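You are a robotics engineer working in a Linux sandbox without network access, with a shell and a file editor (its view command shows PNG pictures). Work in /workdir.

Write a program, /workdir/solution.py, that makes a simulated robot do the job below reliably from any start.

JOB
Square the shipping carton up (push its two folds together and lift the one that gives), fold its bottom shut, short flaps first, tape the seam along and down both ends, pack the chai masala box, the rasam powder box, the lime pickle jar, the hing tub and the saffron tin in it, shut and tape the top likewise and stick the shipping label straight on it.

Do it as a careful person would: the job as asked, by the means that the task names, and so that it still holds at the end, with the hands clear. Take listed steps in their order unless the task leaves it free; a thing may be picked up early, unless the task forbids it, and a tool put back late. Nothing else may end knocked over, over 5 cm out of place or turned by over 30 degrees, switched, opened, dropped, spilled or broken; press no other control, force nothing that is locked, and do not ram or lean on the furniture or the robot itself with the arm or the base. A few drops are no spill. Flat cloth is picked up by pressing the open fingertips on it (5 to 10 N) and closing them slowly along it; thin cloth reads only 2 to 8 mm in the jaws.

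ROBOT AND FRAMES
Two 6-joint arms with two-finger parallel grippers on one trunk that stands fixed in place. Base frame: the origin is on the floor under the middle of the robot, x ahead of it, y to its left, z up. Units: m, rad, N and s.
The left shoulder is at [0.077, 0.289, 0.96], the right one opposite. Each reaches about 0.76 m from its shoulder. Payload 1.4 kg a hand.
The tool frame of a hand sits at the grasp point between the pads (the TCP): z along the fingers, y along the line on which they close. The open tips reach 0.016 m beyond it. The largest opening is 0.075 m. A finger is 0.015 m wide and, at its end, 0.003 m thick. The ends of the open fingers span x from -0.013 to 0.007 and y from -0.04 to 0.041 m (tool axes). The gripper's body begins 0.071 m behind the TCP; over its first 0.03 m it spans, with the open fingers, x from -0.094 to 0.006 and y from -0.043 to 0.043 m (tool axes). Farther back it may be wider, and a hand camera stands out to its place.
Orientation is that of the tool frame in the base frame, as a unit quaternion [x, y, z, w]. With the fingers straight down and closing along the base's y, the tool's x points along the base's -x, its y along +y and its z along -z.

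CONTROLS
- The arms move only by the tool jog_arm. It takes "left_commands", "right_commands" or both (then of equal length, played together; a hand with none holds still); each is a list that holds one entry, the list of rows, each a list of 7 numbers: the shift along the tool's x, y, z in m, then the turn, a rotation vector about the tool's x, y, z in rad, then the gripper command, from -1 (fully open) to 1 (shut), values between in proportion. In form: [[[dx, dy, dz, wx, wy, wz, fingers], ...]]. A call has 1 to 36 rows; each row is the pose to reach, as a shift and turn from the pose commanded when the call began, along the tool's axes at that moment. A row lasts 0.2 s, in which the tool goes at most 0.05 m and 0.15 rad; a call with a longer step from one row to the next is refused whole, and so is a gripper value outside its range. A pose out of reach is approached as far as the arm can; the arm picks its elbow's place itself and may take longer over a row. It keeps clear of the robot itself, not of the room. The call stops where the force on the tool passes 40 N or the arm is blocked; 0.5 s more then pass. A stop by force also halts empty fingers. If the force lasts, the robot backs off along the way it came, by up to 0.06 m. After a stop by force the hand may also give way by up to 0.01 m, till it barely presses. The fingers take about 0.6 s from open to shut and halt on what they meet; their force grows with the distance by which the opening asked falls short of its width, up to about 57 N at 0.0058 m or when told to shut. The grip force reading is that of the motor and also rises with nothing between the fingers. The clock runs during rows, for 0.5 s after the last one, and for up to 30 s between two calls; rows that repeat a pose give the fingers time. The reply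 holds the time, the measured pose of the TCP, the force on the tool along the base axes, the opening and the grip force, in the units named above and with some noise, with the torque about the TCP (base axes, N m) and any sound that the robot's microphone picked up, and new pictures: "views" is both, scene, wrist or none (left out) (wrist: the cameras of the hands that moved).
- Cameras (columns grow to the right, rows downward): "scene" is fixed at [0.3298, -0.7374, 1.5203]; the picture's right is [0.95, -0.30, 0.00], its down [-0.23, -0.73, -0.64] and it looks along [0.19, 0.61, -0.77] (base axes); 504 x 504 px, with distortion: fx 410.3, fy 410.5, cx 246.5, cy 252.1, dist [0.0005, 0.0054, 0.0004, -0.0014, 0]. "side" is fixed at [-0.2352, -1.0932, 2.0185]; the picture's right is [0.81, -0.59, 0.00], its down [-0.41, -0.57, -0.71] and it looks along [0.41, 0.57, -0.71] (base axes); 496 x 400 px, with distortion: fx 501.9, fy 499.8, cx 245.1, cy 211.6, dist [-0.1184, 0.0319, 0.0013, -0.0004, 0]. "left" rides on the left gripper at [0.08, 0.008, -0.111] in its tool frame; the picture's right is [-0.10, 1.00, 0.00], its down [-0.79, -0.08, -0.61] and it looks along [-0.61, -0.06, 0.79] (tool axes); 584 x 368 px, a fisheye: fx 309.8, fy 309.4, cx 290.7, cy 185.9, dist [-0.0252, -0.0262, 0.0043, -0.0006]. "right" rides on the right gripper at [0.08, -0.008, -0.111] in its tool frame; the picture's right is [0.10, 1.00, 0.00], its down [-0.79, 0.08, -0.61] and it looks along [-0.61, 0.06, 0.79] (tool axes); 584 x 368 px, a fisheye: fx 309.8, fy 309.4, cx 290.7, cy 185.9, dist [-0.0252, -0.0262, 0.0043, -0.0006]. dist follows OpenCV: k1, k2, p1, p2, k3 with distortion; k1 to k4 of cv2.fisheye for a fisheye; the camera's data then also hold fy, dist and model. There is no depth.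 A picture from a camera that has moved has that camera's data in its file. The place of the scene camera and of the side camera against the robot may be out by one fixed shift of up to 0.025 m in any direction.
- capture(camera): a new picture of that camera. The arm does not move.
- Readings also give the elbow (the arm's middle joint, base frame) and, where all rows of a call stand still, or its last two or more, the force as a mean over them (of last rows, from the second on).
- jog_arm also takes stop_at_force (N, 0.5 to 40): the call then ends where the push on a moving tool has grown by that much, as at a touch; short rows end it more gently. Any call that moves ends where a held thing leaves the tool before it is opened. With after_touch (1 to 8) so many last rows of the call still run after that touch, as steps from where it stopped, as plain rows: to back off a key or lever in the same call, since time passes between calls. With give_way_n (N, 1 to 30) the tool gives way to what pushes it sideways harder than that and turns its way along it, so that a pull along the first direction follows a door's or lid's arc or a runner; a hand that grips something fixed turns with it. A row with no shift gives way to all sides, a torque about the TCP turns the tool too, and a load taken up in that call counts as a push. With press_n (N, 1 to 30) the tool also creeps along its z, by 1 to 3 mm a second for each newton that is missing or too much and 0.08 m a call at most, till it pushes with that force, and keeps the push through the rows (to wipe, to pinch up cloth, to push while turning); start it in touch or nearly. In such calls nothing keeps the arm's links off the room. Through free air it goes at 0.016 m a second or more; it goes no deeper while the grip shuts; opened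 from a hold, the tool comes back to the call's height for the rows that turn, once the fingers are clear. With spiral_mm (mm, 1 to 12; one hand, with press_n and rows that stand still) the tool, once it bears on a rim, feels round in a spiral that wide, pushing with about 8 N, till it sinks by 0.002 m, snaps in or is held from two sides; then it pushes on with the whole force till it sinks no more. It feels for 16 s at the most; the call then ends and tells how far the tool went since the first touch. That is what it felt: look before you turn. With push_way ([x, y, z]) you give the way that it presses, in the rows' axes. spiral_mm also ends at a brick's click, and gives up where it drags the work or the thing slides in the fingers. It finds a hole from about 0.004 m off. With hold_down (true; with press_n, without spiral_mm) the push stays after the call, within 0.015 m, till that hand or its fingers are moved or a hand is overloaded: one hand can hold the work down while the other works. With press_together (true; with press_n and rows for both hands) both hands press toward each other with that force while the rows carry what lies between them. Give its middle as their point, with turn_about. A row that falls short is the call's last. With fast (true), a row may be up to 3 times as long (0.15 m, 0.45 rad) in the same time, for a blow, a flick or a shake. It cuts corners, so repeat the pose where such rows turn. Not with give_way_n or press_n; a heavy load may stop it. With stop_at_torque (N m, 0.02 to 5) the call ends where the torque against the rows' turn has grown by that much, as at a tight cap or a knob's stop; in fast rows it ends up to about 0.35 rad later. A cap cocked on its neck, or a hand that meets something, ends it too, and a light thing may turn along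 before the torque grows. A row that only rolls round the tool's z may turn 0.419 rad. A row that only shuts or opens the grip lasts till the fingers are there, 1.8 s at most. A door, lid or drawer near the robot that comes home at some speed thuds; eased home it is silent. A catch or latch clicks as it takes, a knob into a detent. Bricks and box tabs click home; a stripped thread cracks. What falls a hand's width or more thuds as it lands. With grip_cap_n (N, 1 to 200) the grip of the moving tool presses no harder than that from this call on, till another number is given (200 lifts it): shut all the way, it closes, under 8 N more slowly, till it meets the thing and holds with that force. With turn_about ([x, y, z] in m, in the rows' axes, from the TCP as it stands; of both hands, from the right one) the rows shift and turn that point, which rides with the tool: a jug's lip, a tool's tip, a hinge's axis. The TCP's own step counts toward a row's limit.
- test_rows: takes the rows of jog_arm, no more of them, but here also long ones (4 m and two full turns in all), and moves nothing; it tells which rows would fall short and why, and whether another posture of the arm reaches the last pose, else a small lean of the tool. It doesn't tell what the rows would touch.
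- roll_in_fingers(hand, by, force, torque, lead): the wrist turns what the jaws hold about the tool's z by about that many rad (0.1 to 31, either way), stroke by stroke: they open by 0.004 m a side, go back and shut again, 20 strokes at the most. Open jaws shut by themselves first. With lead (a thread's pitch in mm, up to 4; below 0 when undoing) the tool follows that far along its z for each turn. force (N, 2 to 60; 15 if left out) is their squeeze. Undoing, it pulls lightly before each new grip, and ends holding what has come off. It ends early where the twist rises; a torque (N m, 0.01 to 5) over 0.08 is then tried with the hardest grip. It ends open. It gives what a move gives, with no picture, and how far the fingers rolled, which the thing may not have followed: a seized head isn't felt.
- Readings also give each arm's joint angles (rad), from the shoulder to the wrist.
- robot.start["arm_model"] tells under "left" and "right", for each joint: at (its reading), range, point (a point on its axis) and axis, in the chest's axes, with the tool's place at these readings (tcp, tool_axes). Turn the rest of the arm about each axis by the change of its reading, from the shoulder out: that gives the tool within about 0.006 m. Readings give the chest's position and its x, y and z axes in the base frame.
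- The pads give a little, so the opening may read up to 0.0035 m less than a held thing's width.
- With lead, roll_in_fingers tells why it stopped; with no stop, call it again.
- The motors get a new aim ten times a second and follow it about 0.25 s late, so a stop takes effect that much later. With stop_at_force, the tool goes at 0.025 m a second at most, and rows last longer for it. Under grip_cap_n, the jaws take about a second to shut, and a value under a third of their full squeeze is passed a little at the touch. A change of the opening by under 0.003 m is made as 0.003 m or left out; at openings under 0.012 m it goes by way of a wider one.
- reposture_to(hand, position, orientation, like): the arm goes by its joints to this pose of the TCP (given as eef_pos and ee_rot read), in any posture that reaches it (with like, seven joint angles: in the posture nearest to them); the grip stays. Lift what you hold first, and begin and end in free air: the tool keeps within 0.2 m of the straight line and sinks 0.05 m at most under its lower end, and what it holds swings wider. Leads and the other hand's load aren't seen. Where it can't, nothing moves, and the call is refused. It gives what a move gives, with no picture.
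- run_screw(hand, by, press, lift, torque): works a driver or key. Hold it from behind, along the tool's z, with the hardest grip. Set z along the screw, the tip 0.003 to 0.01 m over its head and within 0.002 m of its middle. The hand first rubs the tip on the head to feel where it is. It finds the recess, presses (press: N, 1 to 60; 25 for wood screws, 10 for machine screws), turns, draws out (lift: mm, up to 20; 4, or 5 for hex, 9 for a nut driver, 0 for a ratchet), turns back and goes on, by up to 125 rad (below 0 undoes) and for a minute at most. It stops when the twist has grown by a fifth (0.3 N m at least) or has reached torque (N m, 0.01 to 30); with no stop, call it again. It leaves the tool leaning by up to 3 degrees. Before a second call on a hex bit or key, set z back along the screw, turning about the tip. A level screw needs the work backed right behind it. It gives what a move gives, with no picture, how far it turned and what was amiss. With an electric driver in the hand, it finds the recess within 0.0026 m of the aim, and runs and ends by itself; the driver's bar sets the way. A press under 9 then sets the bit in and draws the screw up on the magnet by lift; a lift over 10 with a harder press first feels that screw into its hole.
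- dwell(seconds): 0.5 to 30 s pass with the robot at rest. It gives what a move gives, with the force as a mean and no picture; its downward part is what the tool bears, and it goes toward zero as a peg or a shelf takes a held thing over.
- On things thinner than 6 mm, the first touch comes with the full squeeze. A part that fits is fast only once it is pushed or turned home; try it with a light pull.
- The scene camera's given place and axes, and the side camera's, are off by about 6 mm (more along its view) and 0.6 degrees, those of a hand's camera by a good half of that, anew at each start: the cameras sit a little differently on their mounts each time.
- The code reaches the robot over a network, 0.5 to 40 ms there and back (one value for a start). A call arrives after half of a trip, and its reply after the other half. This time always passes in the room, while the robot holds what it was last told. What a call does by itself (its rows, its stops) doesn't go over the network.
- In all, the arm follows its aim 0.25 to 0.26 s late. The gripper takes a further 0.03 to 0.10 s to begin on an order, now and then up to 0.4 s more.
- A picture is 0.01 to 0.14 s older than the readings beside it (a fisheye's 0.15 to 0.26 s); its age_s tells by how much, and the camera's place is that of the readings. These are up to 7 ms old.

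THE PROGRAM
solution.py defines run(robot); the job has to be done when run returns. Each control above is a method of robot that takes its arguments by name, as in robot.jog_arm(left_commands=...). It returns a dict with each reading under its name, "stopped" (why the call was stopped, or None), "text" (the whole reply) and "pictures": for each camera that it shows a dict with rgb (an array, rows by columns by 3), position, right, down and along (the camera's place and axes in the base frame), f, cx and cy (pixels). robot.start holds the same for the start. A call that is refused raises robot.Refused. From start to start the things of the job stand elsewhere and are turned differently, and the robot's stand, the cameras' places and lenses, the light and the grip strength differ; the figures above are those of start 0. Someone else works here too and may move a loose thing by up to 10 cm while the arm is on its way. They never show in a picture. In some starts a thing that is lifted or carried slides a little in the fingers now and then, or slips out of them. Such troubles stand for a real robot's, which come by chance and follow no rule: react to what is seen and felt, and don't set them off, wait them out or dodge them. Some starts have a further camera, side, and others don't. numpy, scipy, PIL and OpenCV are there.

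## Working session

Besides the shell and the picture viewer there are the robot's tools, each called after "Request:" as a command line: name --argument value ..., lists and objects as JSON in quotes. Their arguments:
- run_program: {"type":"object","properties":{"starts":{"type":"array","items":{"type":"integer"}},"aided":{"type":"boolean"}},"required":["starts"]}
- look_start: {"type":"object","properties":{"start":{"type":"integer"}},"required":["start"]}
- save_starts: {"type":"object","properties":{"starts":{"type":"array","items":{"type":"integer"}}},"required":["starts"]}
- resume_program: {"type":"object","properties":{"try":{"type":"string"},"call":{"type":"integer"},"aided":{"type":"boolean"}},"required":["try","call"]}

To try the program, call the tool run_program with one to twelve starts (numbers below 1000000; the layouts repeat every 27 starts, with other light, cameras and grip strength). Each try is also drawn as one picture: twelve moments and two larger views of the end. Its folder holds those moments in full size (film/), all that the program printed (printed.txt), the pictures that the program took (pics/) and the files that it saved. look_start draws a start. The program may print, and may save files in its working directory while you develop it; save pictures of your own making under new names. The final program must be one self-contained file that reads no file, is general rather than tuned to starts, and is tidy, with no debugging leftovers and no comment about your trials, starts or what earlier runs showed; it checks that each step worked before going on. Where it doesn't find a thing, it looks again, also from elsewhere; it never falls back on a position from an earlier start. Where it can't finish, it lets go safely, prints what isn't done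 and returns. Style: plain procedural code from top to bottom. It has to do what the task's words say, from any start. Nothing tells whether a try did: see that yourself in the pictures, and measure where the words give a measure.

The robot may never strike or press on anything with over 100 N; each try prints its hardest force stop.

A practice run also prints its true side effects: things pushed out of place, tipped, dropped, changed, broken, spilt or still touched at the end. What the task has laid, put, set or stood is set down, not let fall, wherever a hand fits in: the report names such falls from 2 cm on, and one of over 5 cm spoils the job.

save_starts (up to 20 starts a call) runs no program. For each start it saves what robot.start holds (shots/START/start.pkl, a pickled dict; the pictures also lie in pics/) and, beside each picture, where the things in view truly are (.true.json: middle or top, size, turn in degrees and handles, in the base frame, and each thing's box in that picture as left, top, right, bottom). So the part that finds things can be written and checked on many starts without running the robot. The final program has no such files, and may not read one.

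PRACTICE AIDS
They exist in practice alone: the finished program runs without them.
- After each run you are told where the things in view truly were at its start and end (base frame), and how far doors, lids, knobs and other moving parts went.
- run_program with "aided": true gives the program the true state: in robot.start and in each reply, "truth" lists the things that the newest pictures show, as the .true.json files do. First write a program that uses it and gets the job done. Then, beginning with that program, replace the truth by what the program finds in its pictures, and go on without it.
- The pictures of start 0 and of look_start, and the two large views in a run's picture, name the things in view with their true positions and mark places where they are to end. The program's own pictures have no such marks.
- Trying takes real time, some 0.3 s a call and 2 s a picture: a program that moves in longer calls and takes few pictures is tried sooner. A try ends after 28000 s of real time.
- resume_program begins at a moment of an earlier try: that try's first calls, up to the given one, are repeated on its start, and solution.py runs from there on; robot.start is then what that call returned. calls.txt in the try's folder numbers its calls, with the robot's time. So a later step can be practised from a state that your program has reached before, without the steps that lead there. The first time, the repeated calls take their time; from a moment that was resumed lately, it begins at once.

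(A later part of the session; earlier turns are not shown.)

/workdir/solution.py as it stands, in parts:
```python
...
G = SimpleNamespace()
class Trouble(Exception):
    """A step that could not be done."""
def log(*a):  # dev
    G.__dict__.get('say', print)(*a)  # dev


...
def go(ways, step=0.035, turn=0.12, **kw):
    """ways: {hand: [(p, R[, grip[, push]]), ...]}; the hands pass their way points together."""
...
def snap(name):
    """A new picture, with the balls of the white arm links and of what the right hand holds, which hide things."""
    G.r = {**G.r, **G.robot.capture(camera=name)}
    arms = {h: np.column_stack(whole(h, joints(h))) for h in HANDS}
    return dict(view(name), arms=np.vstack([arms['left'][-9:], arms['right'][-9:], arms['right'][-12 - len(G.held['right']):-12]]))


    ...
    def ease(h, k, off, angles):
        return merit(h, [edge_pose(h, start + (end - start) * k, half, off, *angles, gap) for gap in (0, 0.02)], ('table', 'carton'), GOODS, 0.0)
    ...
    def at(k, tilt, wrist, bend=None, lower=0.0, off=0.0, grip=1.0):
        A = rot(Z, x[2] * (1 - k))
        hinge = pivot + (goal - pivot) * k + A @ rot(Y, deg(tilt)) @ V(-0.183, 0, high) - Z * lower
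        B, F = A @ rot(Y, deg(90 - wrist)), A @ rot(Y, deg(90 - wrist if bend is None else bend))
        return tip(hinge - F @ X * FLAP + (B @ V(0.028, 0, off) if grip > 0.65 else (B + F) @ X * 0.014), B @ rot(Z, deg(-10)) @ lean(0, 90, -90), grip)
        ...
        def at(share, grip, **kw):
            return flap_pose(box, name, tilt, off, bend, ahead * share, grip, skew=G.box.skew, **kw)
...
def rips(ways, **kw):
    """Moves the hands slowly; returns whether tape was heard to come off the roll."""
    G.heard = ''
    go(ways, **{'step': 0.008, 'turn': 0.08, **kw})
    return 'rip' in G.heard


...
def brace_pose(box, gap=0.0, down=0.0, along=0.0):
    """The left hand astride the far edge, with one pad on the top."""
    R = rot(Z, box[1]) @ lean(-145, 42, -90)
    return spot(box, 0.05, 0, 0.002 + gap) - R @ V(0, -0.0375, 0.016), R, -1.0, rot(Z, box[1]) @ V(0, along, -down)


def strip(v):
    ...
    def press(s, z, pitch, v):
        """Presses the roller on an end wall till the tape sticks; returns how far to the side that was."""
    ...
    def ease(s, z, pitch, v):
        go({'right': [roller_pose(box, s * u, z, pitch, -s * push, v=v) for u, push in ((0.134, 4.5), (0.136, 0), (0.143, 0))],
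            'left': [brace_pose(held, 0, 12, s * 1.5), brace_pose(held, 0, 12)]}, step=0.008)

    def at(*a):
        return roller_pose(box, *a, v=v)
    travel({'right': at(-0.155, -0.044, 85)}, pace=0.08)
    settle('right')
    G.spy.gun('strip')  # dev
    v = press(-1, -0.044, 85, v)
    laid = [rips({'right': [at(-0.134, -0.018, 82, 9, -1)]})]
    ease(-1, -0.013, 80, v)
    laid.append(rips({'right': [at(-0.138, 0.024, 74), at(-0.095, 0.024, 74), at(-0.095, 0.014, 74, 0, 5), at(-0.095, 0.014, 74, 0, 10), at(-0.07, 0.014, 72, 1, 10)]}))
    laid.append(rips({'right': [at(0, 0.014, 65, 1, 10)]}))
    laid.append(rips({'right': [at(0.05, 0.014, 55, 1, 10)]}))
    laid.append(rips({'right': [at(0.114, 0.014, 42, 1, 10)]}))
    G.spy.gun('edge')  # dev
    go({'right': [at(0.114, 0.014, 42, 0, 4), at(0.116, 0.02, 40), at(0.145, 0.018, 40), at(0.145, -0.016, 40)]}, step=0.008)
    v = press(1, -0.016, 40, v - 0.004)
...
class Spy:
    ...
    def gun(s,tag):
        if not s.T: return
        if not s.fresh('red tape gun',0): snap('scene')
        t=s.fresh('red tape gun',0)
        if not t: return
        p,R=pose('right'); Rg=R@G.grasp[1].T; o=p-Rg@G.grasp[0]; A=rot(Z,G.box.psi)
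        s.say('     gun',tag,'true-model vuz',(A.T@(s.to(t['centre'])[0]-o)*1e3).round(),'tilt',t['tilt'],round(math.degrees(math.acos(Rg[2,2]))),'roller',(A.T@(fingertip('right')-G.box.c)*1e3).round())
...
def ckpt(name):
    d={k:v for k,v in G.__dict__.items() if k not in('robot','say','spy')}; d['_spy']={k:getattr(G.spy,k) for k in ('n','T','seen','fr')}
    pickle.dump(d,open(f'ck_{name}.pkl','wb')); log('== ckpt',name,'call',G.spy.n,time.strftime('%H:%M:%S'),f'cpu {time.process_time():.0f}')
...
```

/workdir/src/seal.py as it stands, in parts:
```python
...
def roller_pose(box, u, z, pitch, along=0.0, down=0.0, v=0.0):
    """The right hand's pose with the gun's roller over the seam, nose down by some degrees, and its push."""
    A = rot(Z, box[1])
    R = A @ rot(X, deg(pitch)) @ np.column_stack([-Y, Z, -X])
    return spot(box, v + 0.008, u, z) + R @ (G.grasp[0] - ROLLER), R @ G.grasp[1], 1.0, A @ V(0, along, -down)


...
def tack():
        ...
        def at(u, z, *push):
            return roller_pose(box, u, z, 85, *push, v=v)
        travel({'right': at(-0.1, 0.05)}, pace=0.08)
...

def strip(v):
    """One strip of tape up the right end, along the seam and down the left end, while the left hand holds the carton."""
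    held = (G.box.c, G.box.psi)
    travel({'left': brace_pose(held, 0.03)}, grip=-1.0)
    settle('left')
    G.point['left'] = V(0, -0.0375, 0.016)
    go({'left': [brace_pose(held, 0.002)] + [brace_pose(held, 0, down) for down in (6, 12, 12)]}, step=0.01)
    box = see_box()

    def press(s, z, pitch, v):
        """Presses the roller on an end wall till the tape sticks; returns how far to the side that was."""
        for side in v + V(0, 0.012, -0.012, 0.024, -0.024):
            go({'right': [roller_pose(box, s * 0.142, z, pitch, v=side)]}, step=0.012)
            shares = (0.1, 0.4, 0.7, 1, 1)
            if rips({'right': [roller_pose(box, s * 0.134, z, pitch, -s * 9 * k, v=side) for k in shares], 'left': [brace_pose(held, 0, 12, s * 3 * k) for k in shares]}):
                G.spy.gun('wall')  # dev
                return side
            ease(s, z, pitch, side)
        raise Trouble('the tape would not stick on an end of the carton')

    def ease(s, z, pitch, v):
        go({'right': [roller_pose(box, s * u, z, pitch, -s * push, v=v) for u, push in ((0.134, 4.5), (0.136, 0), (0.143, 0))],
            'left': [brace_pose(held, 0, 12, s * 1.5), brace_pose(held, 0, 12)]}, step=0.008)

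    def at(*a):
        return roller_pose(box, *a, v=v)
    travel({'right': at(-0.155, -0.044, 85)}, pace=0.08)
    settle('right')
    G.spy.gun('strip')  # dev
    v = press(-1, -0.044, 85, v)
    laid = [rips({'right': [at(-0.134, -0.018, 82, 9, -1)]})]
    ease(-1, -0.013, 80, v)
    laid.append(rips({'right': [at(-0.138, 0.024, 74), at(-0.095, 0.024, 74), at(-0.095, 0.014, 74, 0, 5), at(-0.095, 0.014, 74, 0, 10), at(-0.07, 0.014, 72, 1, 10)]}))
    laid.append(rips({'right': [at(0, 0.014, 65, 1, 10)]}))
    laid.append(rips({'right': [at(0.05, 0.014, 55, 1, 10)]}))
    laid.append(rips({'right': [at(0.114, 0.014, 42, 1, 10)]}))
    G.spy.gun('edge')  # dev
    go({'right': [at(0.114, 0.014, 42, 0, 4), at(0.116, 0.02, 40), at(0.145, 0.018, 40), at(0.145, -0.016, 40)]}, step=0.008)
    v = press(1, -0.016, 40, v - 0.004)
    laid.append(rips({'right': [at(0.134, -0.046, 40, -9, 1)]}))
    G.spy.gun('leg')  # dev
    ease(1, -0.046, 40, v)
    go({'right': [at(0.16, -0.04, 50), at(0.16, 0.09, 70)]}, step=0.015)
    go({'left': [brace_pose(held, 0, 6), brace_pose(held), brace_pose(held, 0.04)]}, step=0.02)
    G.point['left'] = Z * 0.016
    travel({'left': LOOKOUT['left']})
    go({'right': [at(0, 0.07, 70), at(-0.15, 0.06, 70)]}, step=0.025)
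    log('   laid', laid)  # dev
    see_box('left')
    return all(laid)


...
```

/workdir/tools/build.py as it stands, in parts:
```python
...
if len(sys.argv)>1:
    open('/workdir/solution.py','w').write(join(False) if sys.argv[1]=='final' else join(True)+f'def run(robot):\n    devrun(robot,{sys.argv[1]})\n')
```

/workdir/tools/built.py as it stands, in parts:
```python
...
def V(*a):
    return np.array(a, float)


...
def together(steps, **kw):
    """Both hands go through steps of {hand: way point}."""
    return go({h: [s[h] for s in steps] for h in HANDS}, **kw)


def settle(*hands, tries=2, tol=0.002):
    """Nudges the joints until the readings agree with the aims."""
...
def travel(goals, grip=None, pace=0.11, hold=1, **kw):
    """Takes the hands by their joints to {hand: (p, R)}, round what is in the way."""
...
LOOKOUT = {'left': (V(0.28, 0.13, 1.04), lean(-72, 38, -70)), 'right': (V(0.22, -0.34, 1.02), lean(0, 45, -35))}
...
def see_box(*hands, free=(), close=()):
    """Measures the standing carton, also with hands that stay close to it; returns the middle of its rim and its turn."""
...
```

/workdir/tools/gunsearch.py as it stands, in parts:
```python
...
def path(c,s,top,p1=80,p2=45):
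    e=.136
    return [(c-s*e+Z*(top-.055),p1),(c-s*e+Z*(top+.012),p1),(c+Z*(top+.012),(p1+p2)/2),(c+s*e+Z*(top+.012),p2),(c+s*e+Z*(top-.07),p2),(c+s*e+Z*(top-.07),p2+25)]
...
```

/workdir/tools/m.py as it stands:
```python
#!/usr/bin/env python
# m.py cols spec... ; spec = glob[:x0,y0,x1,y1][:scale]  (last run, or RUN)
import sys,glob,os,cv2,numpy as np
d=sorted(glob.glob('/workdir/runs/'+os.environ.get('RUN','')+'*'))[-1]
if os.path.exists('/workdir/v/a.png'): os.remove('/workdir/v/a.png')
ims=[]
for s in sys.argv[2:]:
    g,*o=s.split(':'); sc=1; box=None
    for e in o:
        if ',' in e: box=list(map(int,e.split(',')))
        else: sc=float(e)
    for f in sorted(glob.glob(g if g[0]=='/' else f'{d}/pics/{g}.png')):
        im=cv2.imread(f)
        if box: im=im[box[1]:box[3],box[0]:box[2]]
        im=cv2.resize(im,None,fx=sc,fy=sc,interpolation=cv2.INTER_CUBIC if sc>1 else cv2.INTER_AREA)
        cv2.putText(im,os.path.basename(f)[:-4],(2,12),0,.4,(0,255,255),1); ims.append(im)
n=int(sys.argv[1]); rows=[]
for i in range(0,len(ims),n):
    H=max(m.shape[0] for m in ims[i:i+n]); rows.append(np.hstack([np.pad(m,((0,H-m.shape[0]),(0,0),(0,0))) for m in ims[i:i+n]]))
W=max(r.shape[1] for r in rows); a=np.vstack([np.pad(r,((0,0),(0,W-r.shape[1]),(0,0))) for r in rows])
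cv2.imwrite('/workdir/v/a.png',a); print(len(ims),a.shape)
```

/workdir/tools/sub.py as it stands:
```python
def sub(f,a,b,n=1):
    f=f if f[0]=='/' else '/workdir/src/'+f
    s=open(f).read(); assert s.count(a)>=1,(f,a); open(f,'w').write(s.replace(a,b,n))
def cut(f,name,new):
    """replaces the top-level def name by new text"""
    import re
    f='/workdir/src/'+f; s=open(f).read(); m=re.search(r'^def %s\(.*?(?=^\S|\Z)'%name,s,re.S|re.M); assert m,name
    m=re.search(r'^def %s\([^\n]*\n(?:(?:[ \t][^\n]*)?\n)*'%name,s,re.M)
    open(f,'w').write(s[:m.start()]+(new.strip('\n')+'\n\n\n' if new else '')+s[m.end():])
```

```bash
cd /workdir && grep -n -A45 "^def run" runs/074_start5/solution.py | cut -c1-260; cat runs/074_start5/printed.txt | cut -c1-200 | head -40; sed -n '209,222p' runs/085_start5/calls.txt | cut -c1-200
```

```text
3:def run(robot):
4-    restore(robot,'073_start5','tturned'); snap('right'); c,psi,_=tube(); print(c,psi); S=Seam(c,psi); gunfix(); carry_gun('right',G.g,.36); W=9;N=12
5-    at=S.roller; set_tube(S.c,S.psi,0,left=90,right=90,far=90,near=90)
6-    go({'left':[S.stop(.03),S.stop(.04,0,.05)],'right':[at(-.155,-.06,85)]*2},step=.015); 
7-    travel({'left':S.pad(.03)},grip=-1.0); settle('left','right'); G.point['left']=V(0,-.0375,.016)
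8-    go({'left':[S.pad(.002),S.pad(0,N/2),S.pad(0,N),S.pad(0,N)]},step=.01); report('left'); pad=S.pad
9-    c,psi,_=tube(); S=Seam(c,psi); at=S.roller; S.pad=pad; print(c,psi)
10-    def both(R,L,tag,**kw):
11-        go({'right':R,'left':L},step=.008,turn=.08,**kw); print(f'[{G.n}]',tag,(S.where()*1000).round(0),G.r['right_force'])
12-    both([at(-.138,-.06,85),at(-.134,-.06,85,1)]+[at(-.134,-.06,85,W*k) for k in (.4,.7,1,1)],[S.pad(0,N)]*2+[S.pad(0,N,-W*k*.35) for k in (.4,.7,1,1)],'on wall')
13-    roll(S,[at(-.134,-.018,82,W,-1)],'wall')
14-    both([at(-.134,-.016,82,W/2),at(-.136,-.012,80),at(-.14,-.008,80)],[S.pad(0,N,-W*.17),S.pad(0,N)],'ease')
15-    roll(S,[at(-.138,.024,74),at(-.095,.024,74),at(-.095,.014,74,0,5),at(-.095,.014,74,0,10),at(-.07,.014,72,1,10),at(0,.014,65,1,10)],'corner')
16-    roll(S,[at(.05,.014,55,1,10),at(.114,.014,42,1,10)],'top',views='scene'); gunerr()
17-    roll(S,[at(.114,.014,42,0,4),at(.116,.02,40),at(.145,.018,40,v=-.004),at(.145,-.02,40,v=-.008)],'over',views='both'); gunerr()
18-    both([at(.134,-.02,40,-W*k,v=-.008) for k in (.1,.4,.7,1,1)],[S.pad(0,N,W*k*.35) for k in (.1,.4,.7,1,1)],'on wall 2')
19-    roll(S,[at(.134,-.065,40,-W,1,v=-.008)],'down',views='scene'); angles()
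20-    both([at(.134,-.062,40,-W/2),at(.136,-.062,40),at(.145,-.062,40)],[S.pad(0,N,W*.17),S.pad(0,N)],'ease')
21-    roll(S,[at(.16,-.05,50),at(.16,.09,70)],'off',.015)
22-    go({'left':[S.pad(0,N/2),S.pad(),S.pad(.04)]},step=.02); G.point['left']=Z*.016; travel({'left':(V(.42,.2,1.0),lean(-30,45))},grip=-1.0)
23-    roll(S,[at(0,.06,70),at(-.15,.05,70)],'back',.02,views='scene')
24-    gun_down(G.o); travel({'right':(V(.33,-.55,.95),lean(-40,25))})
25-    L=V(.603,.14,.815)
26-    for cp in (V(.45,.14,.88),V(.52,.14,.95),V(.54,.28,.84)):
27-        e=peek('left',L,cp)
28-        if e: travel({'left':e}); snap('left')
29-    travel({'left':(V(.42,.2,1.0),lean(-30,45))}); G.box=tube()[:2]; print(things().get('shipping label')); ckpt('ttaped')
[ 0.427 -0.13   0.843] 0.8086497862079113
[340 719s]  l p [ 0.466 -0.054  0.83 ] err [-1.  2. -2.] rot [1.4 0.6 0.6] F [-5.3, 3.3, 13.5] w 0.0751 3.2
[ 0.4265 -0.13    0.843 ] 0.8114792046882006
   note 343 ['heard: rip']
[343] on wall [  -5. -124.  -65.] [11.5, -6.5, -2.7]
   note 344 ['heard: rip, snap, rip']
[344] wall [  -5. -122.  -23.] [6.6, -7.2, -8.1]
[345] ease [  -5. -134.  -15.] [-5.2, 1.0, -6.9]
   note 346 ['heard: rip, rip, rip']
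[346] corner [-2.  1. 11.] [4.1, 0.1, 7.4]
   note 347 ['heard: rip, rip, rip']
[347] top [ -0. 114.  13.] [2.3, -4.2, 6.0]
   gun  true-model (gun axes) mm [ 2. -2. -2.] tilt 91 90.8 yaw -45.0 -43.6 pitch 43 handle [93. 21.  2.]
[348] over [-10. 146. -25.] [0.8, 0.3, -1.6]
   gun  true-model (gun axes) mm [ 2. -6. -4.] tilt 90 89.6 yaw -44.0 -44.0 pitch 41 handle [94. 20.  1.]
   note 349 ['heard: rip']
[349] on wall 2 [-14. 129. -23.] [-8.2, 9.9, -5.9]
   note 350 ['heard: rip, snap, rip']
[350] down [-14. 128. -67.] [-7.6, 4.6, -1.6]
[350 744s]  back T=90 back wall=91 front T=90 left B=90 left T=90 left wall=89 right T=90 right wall=89 carton:[0.486, -0.067, 0.792] yaw -43.0 tilt 90
[351] ease [ -3. 144. -66.] [3.3, -5.3, -3.3]
   note 352 ['heard: snap']
[352] off [ -1. 161.  88.] [-0.7, 0.6, -8.0]
[355] back [ -10. -145.   40.] [-4.8, 0.3, -8.5]
   gun put {'centre': [0.528, -0.562, 0.769], 'size': [0.307, 0.125, 0.058], 'yaw': 44.0, 'tilt': 0, 'foot_top_z': [0.74, 0.798], 'handles': [[0.472, -0.639, 0.769]]}
{'name': 'shipping label', 'centre': [0.603, 0.14, 0.815], 'size': [0.076, 0.114, 0.0], 'yaw': -90.0, 'tilt': 0, 'foot_top_z': [0.814, 0.816]}
== ckpt ttaped call 372
209 379.2 s jog_arm
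210 380.1 s jog_arm
211 382.3 s jog_arm
212 383.8 s jog_arm
213 384.8 s jog_arm
214 386.9 s jog_arm
215 388.4 s jog_arm
216 389.6 s jog_arm
217 391.7 s jog_arm
218 393.4 s jog_arm
219 394.7 s jog_arm
220 396.8 s jog_arm
221 398.4 s jog_arm
222 399.9 s jog_arm
```

View /workdir/runs/085_start5/film.png

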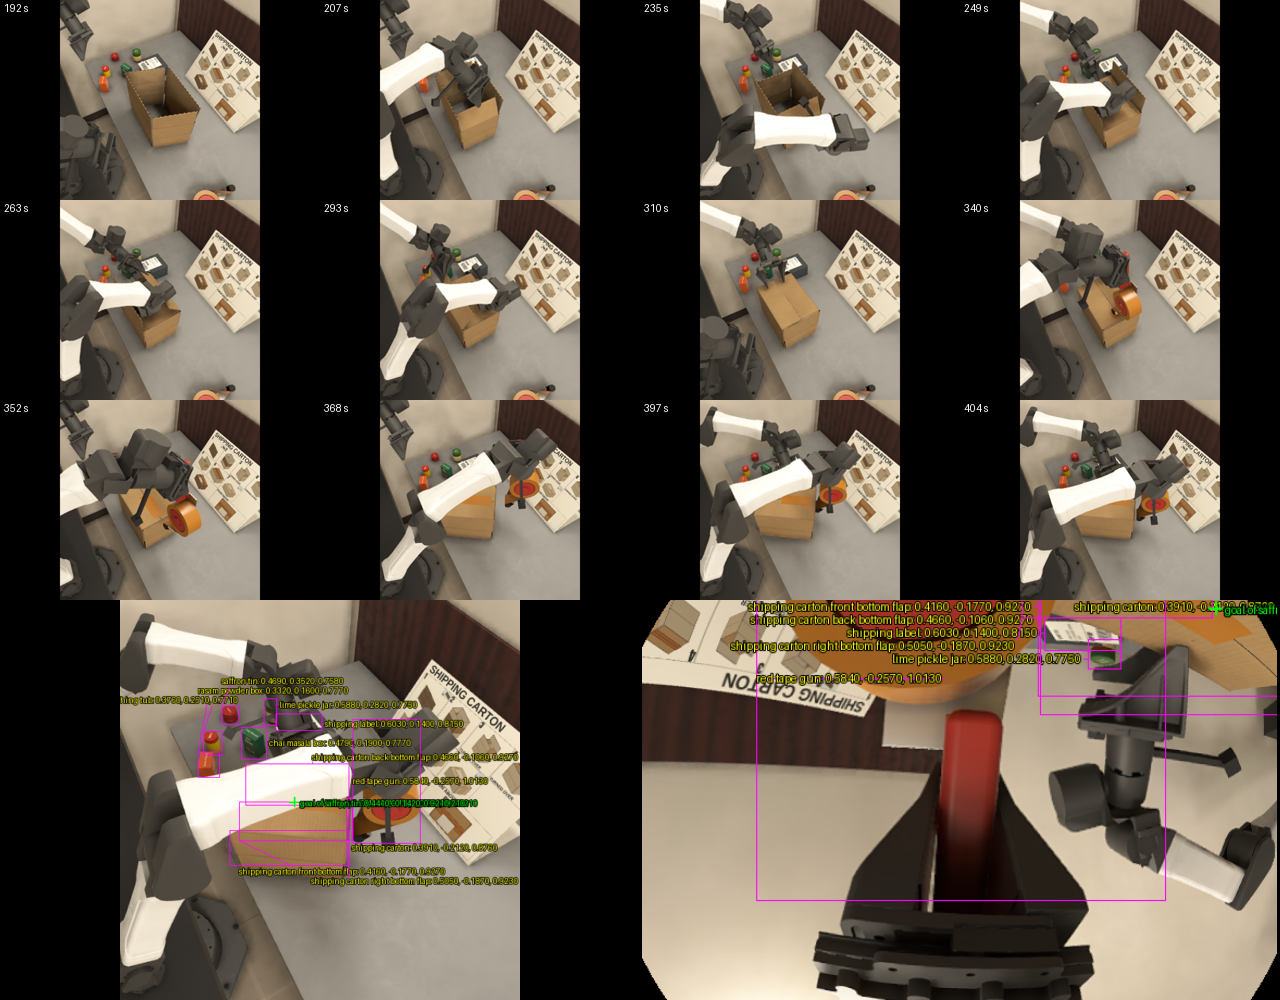

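```bash
cd /workdir && python3 tools/build.py "last=4,watch=(),src='084_start5',first=4" && python3 - <<'E'
s=open('/workdir/solution.py').read()
a="""    v = press(-1, -0.044, 85, v)
"""
b="""    ckpt('wall')
    go({'right': [at(-0.142, -0.052, 85)]}, step=0.012)
    shares = (0.1, 0.4, 0.7, 1, 1)
    rips({'right': [at(-0.134, -0.052, 85, 9 * k) for k in shares], 'left': [brace_pose(held, 0, 12, -3 * k) for k in shares]}); G.spy.gun('p'); log(G.r['right_force'])
    for z in np.arange(-0.047, -0.016, 0.004):
        rips({'right': [at(-0.134, z, 85, 9, -1)]*2}); G.spy.gun('z%.3f' % z)
    ease(-1, -0.013, 80, v)
    go({'right': [at(-0.16, 0.0, 80), at(-0.16, 0.02, 80)]}, step=0.012); snap('right'); snap('scene')
    raise Trouble('end')
"""
assert a in s
open('/workdir/solution.py','w').write(s.replace(a,b))
E
```

```text
(no output)
```

Request:
resume_program --try "084_start5" --call 169 --aided true

```text
start 5: the program ran to its end; ended at 394 s after 55 calls; force stops 0; side effects: order carton back bottom is still touched; order gun is still touched; picture: runs/086_start5/film.png
truly, at the start (base frame, m): shipping carton middle [0.478, -0.105, 0.742], turned -90.0 degrees; chai masala box middle [0.479, 0.19, 0.777], turned -68.0 degrees; shipping carton inside top [0.433, -0.105, 0.828], turned -90.0 degrees; rasam powder box middle [0.333, 0.112, 0.777], turned 81.0 degrees; lime pickle jar middle [0.588, 0.282, 0.775], turned -138.0 degrees; hing tub middle [0.658, 0.027, 0.771], turned -71.0 degrees; saffron tin middle [0.469, 0.352, 0.758], turned 96.0 degrees; shipping label middle [0.603, 0.14, 0.815], turned -90.0 degrees; shipping carton left bottom flap middle [0.388, -0.07, 0.749], turned to 0.0 degrees (shut 90.0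, open 0.0); shipping carton front bottom flap middle [0.384, -0.105, 0.742], turned to 0.0 degrees (shut 90.0, open 0.0); shipping carton left wall middle [0.478, -0.07, 0.749], turned to 2.0 degrees (shut 90.0, open 0.0); shipping carton back bottom flap middle [0.384, -0.275, 0.752], turned to 0.0 degrees (shut 90.0, open 0.0); shipping carton right bottom flap middle [0.388, -0.31, 0.745], turned to -0.0 degrees (shut 90.0, open 0.0); shipping carton back wall middle [0.478, -0.275, 0.752], turned to 178.0 degrees (shut 90.0, open 0.0); label feeder middle [0.629, 0.14, 0.777], turned -90.0 degrees; shipping carton left top flap middle [0.568, -0.07, 0.749], turned to 0.0 degrees (shut 90.0, open 0.0)
truly, at the end (base frame, m): shipping carton middle [0.387, -0.209, 0.876], turned -37.0 degrees; chai masala box middle [0.479, 0.19, 0.777], turned -68.0 degrees; shipping carton inside top [0.439, -0.139, 0.921], turned -37.0 degrees; rasam powder box middle [0.332, 0.16, 0.777], turned 63.0 degrees; lime pickle jar middle [0.588, 0.282, 0.775], turned -138.0 degrees; hing tub middle [0.376, 0.251, 0.771], turned -122.0 degrees; saffron tin middle [0.469, 0.352, 0.758], turned 96.0 degrees; shipping label middle [0.603, 0.14, 0.815], turned -90.0 degrees; shipping carton back wall middle [0.49, -0.069, 0.876], turned to 89.8 degrees (shut 90.0, open 0.0); shipping carton back bottom flap middle [0.465, -0.104, 0.927], turned to 90.2 degrees (shut 90.0, open 0.0); red tape gun middle [0.603, -0.238, 1.08], turned -48.0 degrees; shipping carton left bottom flap middle [0.376, -0.092, 0.923], turned to 89.9 degrees (shut 90.0, open 0.0); shipping carton front bottom flap middle [0.413, -0.174, 0.927], turned to 90.0 degrees (shut 90.0, open 0.0); shipping carton right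 bottom flap middle [0.502, -0.186, 0.923], turned to 89.9 degrees (shut 90.0, open 0.0); shipping carton left wall middle [0.341, -0.066, 0.876], turned to 90.2 degrees (shut 90.0, open 0.0); shipping carton back top flap middle [0.49, -0.069, 0.783], turned to -0.0 degrees (shut 90.0, open 0.0)
truly, parts that move: shipping carton left bottom flap turns from 90 (shut) to 0 (open) degrees: 0 at the start, 0 to 90 on the way, 89.9 at the end; shipping carton front bottom flap turns from 90 (shut) to 0 (open) degrees: 0 at the start, 0 to 90.3 on the way, 90 at the end; shipping carton left wall turns from 90 (shut) to 0 (open) degrees: 2 at the start, 2 to 90.3 on the way, 90.2 at the end; shipping carton back bottom flap turns from 90 (shut) to 0 (open) degrees: 0 at the start, 0 to 90.3 on the way, 90.2 at the end; shipping carton right bottom flap turns from 90 (shut) to 0 (open) degrees: -0 at the start, -0 to 90 on the way, 89.9 at the end; shipping carton back wall turns from 90 (shut) to 0 (open) degrees: 178 at the start, 89.7 to 178 on the way, 89.8 at the end; shipping carton left top flap turns from 90 (shut) to 0 (open) degrees: 0 at the start, 0 to 0 on the way, -0 at the end; shipping carton front top flap turns from 90 (shut) to 0 (open) degrees: -0.2 at the start, -0.2 to -0.1 on the way, -0.1 at the end
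```

```bash
cd /workdir; cat runs/086_start5/log.txt | cut -c1-170 | tail -32
```

```text
[169 310s] == 4 taping the bottom
[176 321s]    gun at hover [-0.002 -0.001  0.019] 0.9941 0.8532
[176 321s]      err gun [-2. -0.] 0 tilt 0
[180 326s]    gripped gun 0.0219 58.4
[185 338s]      gun tack true-model vuz [-4.  2. -5.] tilt 87 89 roller [  6. -99.  43.]
[186 341s]    >> heard: rip, rip
[186 341s]      gun tack pressed true-model vuz [-1.  1. -3.] tilt 89 90 roller [ 14. -77.  15.]
[187 344s]    >> heard: rip, rip
[188 347s]    >> heard: snap
[193 353s]    box [ 0.444 -0.133] 1 far=95 near=88 1.00/0.98 err [-1.  2.] -1 | 
[196 363s]    short of [1. 0. 1.] [ 3.  0. -1.]
[201 369s]    box [ 0.446 -0.138] 55 0.99/0.97 err [ 1. -1.] -1 | 
[207 376s]    box [ 0.443 -0.143] 59 1.00/0.99 err [-1. -5.] 4 | 
[210 380s]      gun strip true-model vuz [-3.  2. -5.] tilt 88 90 roller [   9. -155.  -41.]
[210 380s] == ckpt wall call 210 13:30:25 cpu 2
[212 383s]      gun p true-model vuz [-4. -5. -3.] tilt 87 89 roller [   2. -123.  -59.]
[212 383s] [14.3, -7.7, -0.4]
[213 384s]      gun z-0.047 true-model vuz [-4. -4. -3.] tilt 87 88 roller [  -1. -118.  -52.]
[214 385s]      gun z-0.043 true-model vuz [-4. -4. -2.] tilt 87 88 roller [  -1. -119.  -50.]
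[215 386s]      gun z-0.039 true-model vuz [-3. -4. -3.] tilt 86 88 roller [  -2. -118.  -49.]
[216 387s]    >> heard: rip
[216 387s]      gun z-0.035 true-model vuz [-4. -4. -3.] tilt 86 88 roller [  -2. -118.  -44.]
[217 388s]      gun z-0.031 true-model vuz [-4. -4. -3.] tilt 86 88 roller [  -2. -118.  -40.]
[218 389s]      gun z-0.027 true-model vuz [-4. -4. -3.] tilt 86 88 roller [  -2. -118.  -37.]
[219 390s]    >> heard: rip
[219 390s]      gun z-0.023 true-model vuz [-4. -5. -3.] tilt 86 88 roller [  -2. -118.  -33.]
[220 390s]      gun z-0.019 true-model vuz [-4. -4. -2.] tilt 86 88 roller [  -2. -118.  -29.]
[221 392s]    >> heard: rip
[224 394s] TROUBLE end
```

```bash
cd /workdir && python3 - <<'E'
import sys; sys.path.insert(0,'tools')
from sub import *
sub('seal.py',"v + 0.008, u, z)","v + 0.005, u, z)")
sub('seal.py',"return roller_pose(box, u, z, 85, *push, v=v)","return roller_pose(box, u, z, 85, *push, v=v - 0.005)")
cut('seal.py','strip','''def strip(v):
    """One strip of tape up the right end, along the seam and down the left end, while the left hand holds the carton."""
    box = (G.box.c, G.box.psi)

    def at(*a):
        return roller_pose(box, *a, v=v)

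    def leg(s, start, end, pitch, v):
        """Rolls over an end wall, farther to the side each time till the tape sticks; returns whether it did."""
        for side in v + V(0, 0.012, -0.012, 0.024, -0.024):
            def wall(u, z, push):
                return {'right': roller_pose(box, s * u, z, pitch, -s * push, v=side), 'left': brace_pose(box, 0, 12, s * push / 3)}
            together([wall(0.142, start, 0)], step=0.012)
            G.heard = ''
            together([wall(0.134, start, push) for push in (1, 3.5, 6.5, 9, 9)] + [wall(0.134, end, 9)] * 2, step=0.006)
            G.spy.gun('leg')  # dev
            together([wall(0.134, end, 4.5), wall(0.136, end, 0), wall(0.143, end, 0)], step=0.008)
            if 'rip' in G.heard:
                return True
        return False
    travel({'left': brace_pose(box, 0.03)}, grip=-1.0)
    settle('left')
    G.point['left'] = V(0, -0.0375, 0.016)
    go({'left': [brace_pose(box, 0.002)] + [brace_pose(box, 0, down) for down in (6, 12, 12)]}, step=0.01)
    travel({'right': at(-0.155, -0.04, 84)}, pace=0.08)
    settle('right')
    G.spy.gun('strip')  # dev
    laid = [leg(-1, -0.04, -0.008, 84, v + 0.006)]
    laid.append(rips({'right': [at(-0.138, 0.024, 74), at(-0.095, 0.024, 74), at(-0.095, 0.014, 74, 0, 5), at(-0.095, 0.014, 74, 0, 10), at(-0.07, 0.014, 72, 1, 10)]}))
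    G.spy.gun('corner')  # dev
    for u, pitch in ((0, 65), (0.05, 55), (0.114, 42)):
        laid.append(rips({'right': [at(u, 0.014, pitch, 1, 10)]}))
        G.spy.gun('top')  # dev
    go({'right': [at(0.114, 0.014, 42, 0, 4), at(0.116, 0.02, 40), at(0.145, 0.018, 40), at(0.145, -0.014, 40)]}, step=0.008)
    laid.append(leg(1, -0.014, -0.043, 40, v - 0.004))
    go({'right': [at(0.16, -0.04, 50), at(0.16, 0.09, 70)]}, step=0.015)
    go({'left': [brace_pose(box, 0, 6), brace_pose(box), brace_pose(box, 0.04)]}, step=0.02)
    G.point['left'] = Z * 0.016
    travel({'left': LOOKOUT['left']})
    go({'right': [at(0, 0.07, 70), at(-0.15, 0.06, 70)]}, step=0.025)
    log('   laid', laid)  # dev
    see_box('left')
    return all(laid)
''')
E
python3 tools/build.py "last=10,watch=(5,7),src='084_start5',first=4"; LAST=4 python3 tools/dry.py 5 2>&1 | head -1
```

```text
5 [ 0.47 -0.2 ] [ 0.44 -0.14] 325s |  | eased 3:fold_short/r=5 4:turn_box/r=3
```

Request:
resume_program --try "084_start5" --call 169 --aided true

```text
start 5: the program ran to its end; ended at 384 s after 48 calls; force stops 0; side effects: order carton back bottom is still touched; order carton front bottom is still touched; picture: runs/087_start5/film.png
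truly, at the start (base frame, m): shipping carton middle [0.478, -0.105, 0.742], turned -90.0 degrees; chai masala box middle [0.479, 0.19, 0.777], turned -68.0 degrees; shipping carton inside top [0.433, -0.105, 0.828], turned -90.0 degrees; rasam powder box middle [0.333, 0.112, 0.777], turned 81.0 degrees; lime pickle jar middle [0.588, 0.282, 0.775], turned -138.0 degrees; hing tub middle [0.658, 0.027, 0.771], turned -71.0 degrees; saffron tin middle [0.469, 0.352, 0.758], turned 96.0 degrees; shipping label middle [0.603, 0.14, 0.815], turned -90.0 degrees; shipping carton left bottom flap middle [0.388, -0.07, 0.749], turned to 0.0 degrees (shut 90.0, open 0.0); shipping carton front bottom flap middle [0.384, -0.105, 0.742], turned to 0.0 degrees (shut 90.0, open 0.0); shipping carton left wall middle [0.478, -0.07, 0.749], turned to 2.0 degrees (shut 90.0, open 0.0); shipping carton back bottom flap middle [0.384, -0.275, 0.752], turned to 0.0 degrees (shut 90.0, open 0.0); shipping carton right bottom flap middle [0.388, -0.31, 0.745], turned to -0.0 degrees (shut 90.0, open 0.0); shipping carton back wall middle [0.478, -0.275, 0.752], turned to 178.0 degrees (shut 90.0, open 0.0); label feeder middle [0.629, 0.14, 0.777], turned -90.0 degrees; shipping carton left top flap middle [0.568, -0.07, 0.749], turned to 0.0 degrees (shut 90.0, open 0.0)
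truly, at the end (base frame, m): shipping carton middle [0.358, -0.14, 0.876], turned -89.0 degrees; chai masala box middle [0.479, 0.19, 0.777], turned -68.0 degrees; shipping carton inside top [0.445, -0.138, 0.921], turned -89.0 degrees; rasam powder box middle [0.332, 0.16, 0.777], turned 63.0 degrees; lime pickle jar middle [0.588, 0.282, 0.775], turned -138.0 degrees; hing tub middle [0.376, 0.251, 0.771], turned -122.0 degrees; saffron tin middle [0.469, 0.352, 0.758], turned 96.0 degrees; shipping label middle [0.603, 0.14, 0.815], turned -90.0 degrees; shipping carton left bottom flap middle [0.443, -0.059, 0.923], turned to 90.0 degrees (shut 90.0, open 0.0); shipping carton left wall middle [0.442, -0.015, 0.876], turned to 90.2 degrees (shut 90.0, open 0.0); shipping carton front bottom flap middle [0.401, -0.139, 0.927], turned to 90.3 degrees (shut 90.0, open 0.0); shipping carton back bottom flap middle [0.488, -0.136, 0.928], turned to 89.4 degrees (shut 90.0, open 0.0); shipping carton back wall middle [0.531, -0.135, 0.876], turned to 89.8 degrees (shut 90.0, open 0.0); shipping carton left top flap middle [0.442, -0.015, 0.786], turned to -0.0 degrees (shut 90.0, open 0.0); shipping carton right bottom flap middle [0.446, -0.216, 0.923], turned to 90.0 degrees (shut 90.0, open 0.0); shipping carton front top flap middle [0.358, -0.14, 0.783], turned to 0.2 degrees (shut 90.0, open 0.0)
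truly, parts that move: shipping carton left bottom flap turns from 90 (shut) to 0 (open) degrees: 0 at the start, 0 to 90 on the way, 90 at the end; shipping carton front bottom flap turns from 90 (shut) to 0 (open) degrees: 0 at the start, 0 to 90.3 on the way, 90.3 at the end; shipping carton left wall turns from 90 (shut) to 0 (open) degrees: 2 at the start, 2 to 90.3 on the way, 90.2 at the end; shipping carton back bottom flap turns from 90 (shut) to 0 (open) degrees: 0 at the start, 0 to 90 on the way, 89.4 at the end; shipping carton right bottom flap turns from 90 (shut) to 0 (open) degrees: -0 at the start, -0 to 90 on the way, 90 at the end; shipping carton back wall turns from 90 (shut) to 0 (open) degrees: 178 at the start, 89.7 to 178 on the way, 89.8 at the end; shipping carton left top flap turns from 90 (shut) to 0 (open) degrees: 0 at the start, 0 to 0 on the way, -0 at the end; shipping carton front top flap turns from 90 (shut) to 0 (open) degrees: -0.2 at the start, -0.2 to 0.2 on the way, 0.2 at the end
```

```bash
cd /workdir; cat runs/087_start5/log.txt | cut -c1-150 | sed 's/true-model vuz//'
```

```text
[169 310s] == 4 taping the bottom
[176 321s]    gun at hover [-0.002 -0.     0.02 ] 0.9916 0.8496
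[176 321s]      err gun [-3.  1.] 0 tilt 0
[180 326s]    gripped gun 0.0219 58.4
[181 328s]    >> stopped in row 5 (right hand): the held thing left the tool; the commanded pose is now the measured  [0.1, -0.7, 3.5] [-0.1, 0.2, -1.
[217 384s] TROUBLE the tape would not stick
```

```bash
cd /workdir && sed -n '178,184p' runs/087_start5/calls.txt; grep -rl "left the tool" runs/*/printed.txt runs/*/log.txt 2>/dev/null; grep -rh -i "slid\|slip" runs/*/printed.txt runs/*/log.txt 2>/dev/null | cut -c1-200 | head; ls runs/087_start5/film; python3 tools/m.py 3 '/workdir/runs/087_start5/film/0[89]*.png:0.8' '/workdir/runs/087_start5/film/1[1]*.png:0.8'
```

```text
178 324.1 s jog_arm
179 325.0 s jog_arm
180 326.1 s jog_arm
181 328.2 s jog_arm
182 329.5 s jog_arm
183 337.4 s jog_arm
184 338.6 s jog_arm
runs/087_start5/log.txt
slipped
slipped
00_310s.png
01_321s.png
02_339s.png
03_342s.png
04_349s.png
05_352s.png
06_358s.png
07_361s.png
08_368s.png
09_378s.png
10_381s.png
11_384s.png
3 (320, 1536, 3)
```

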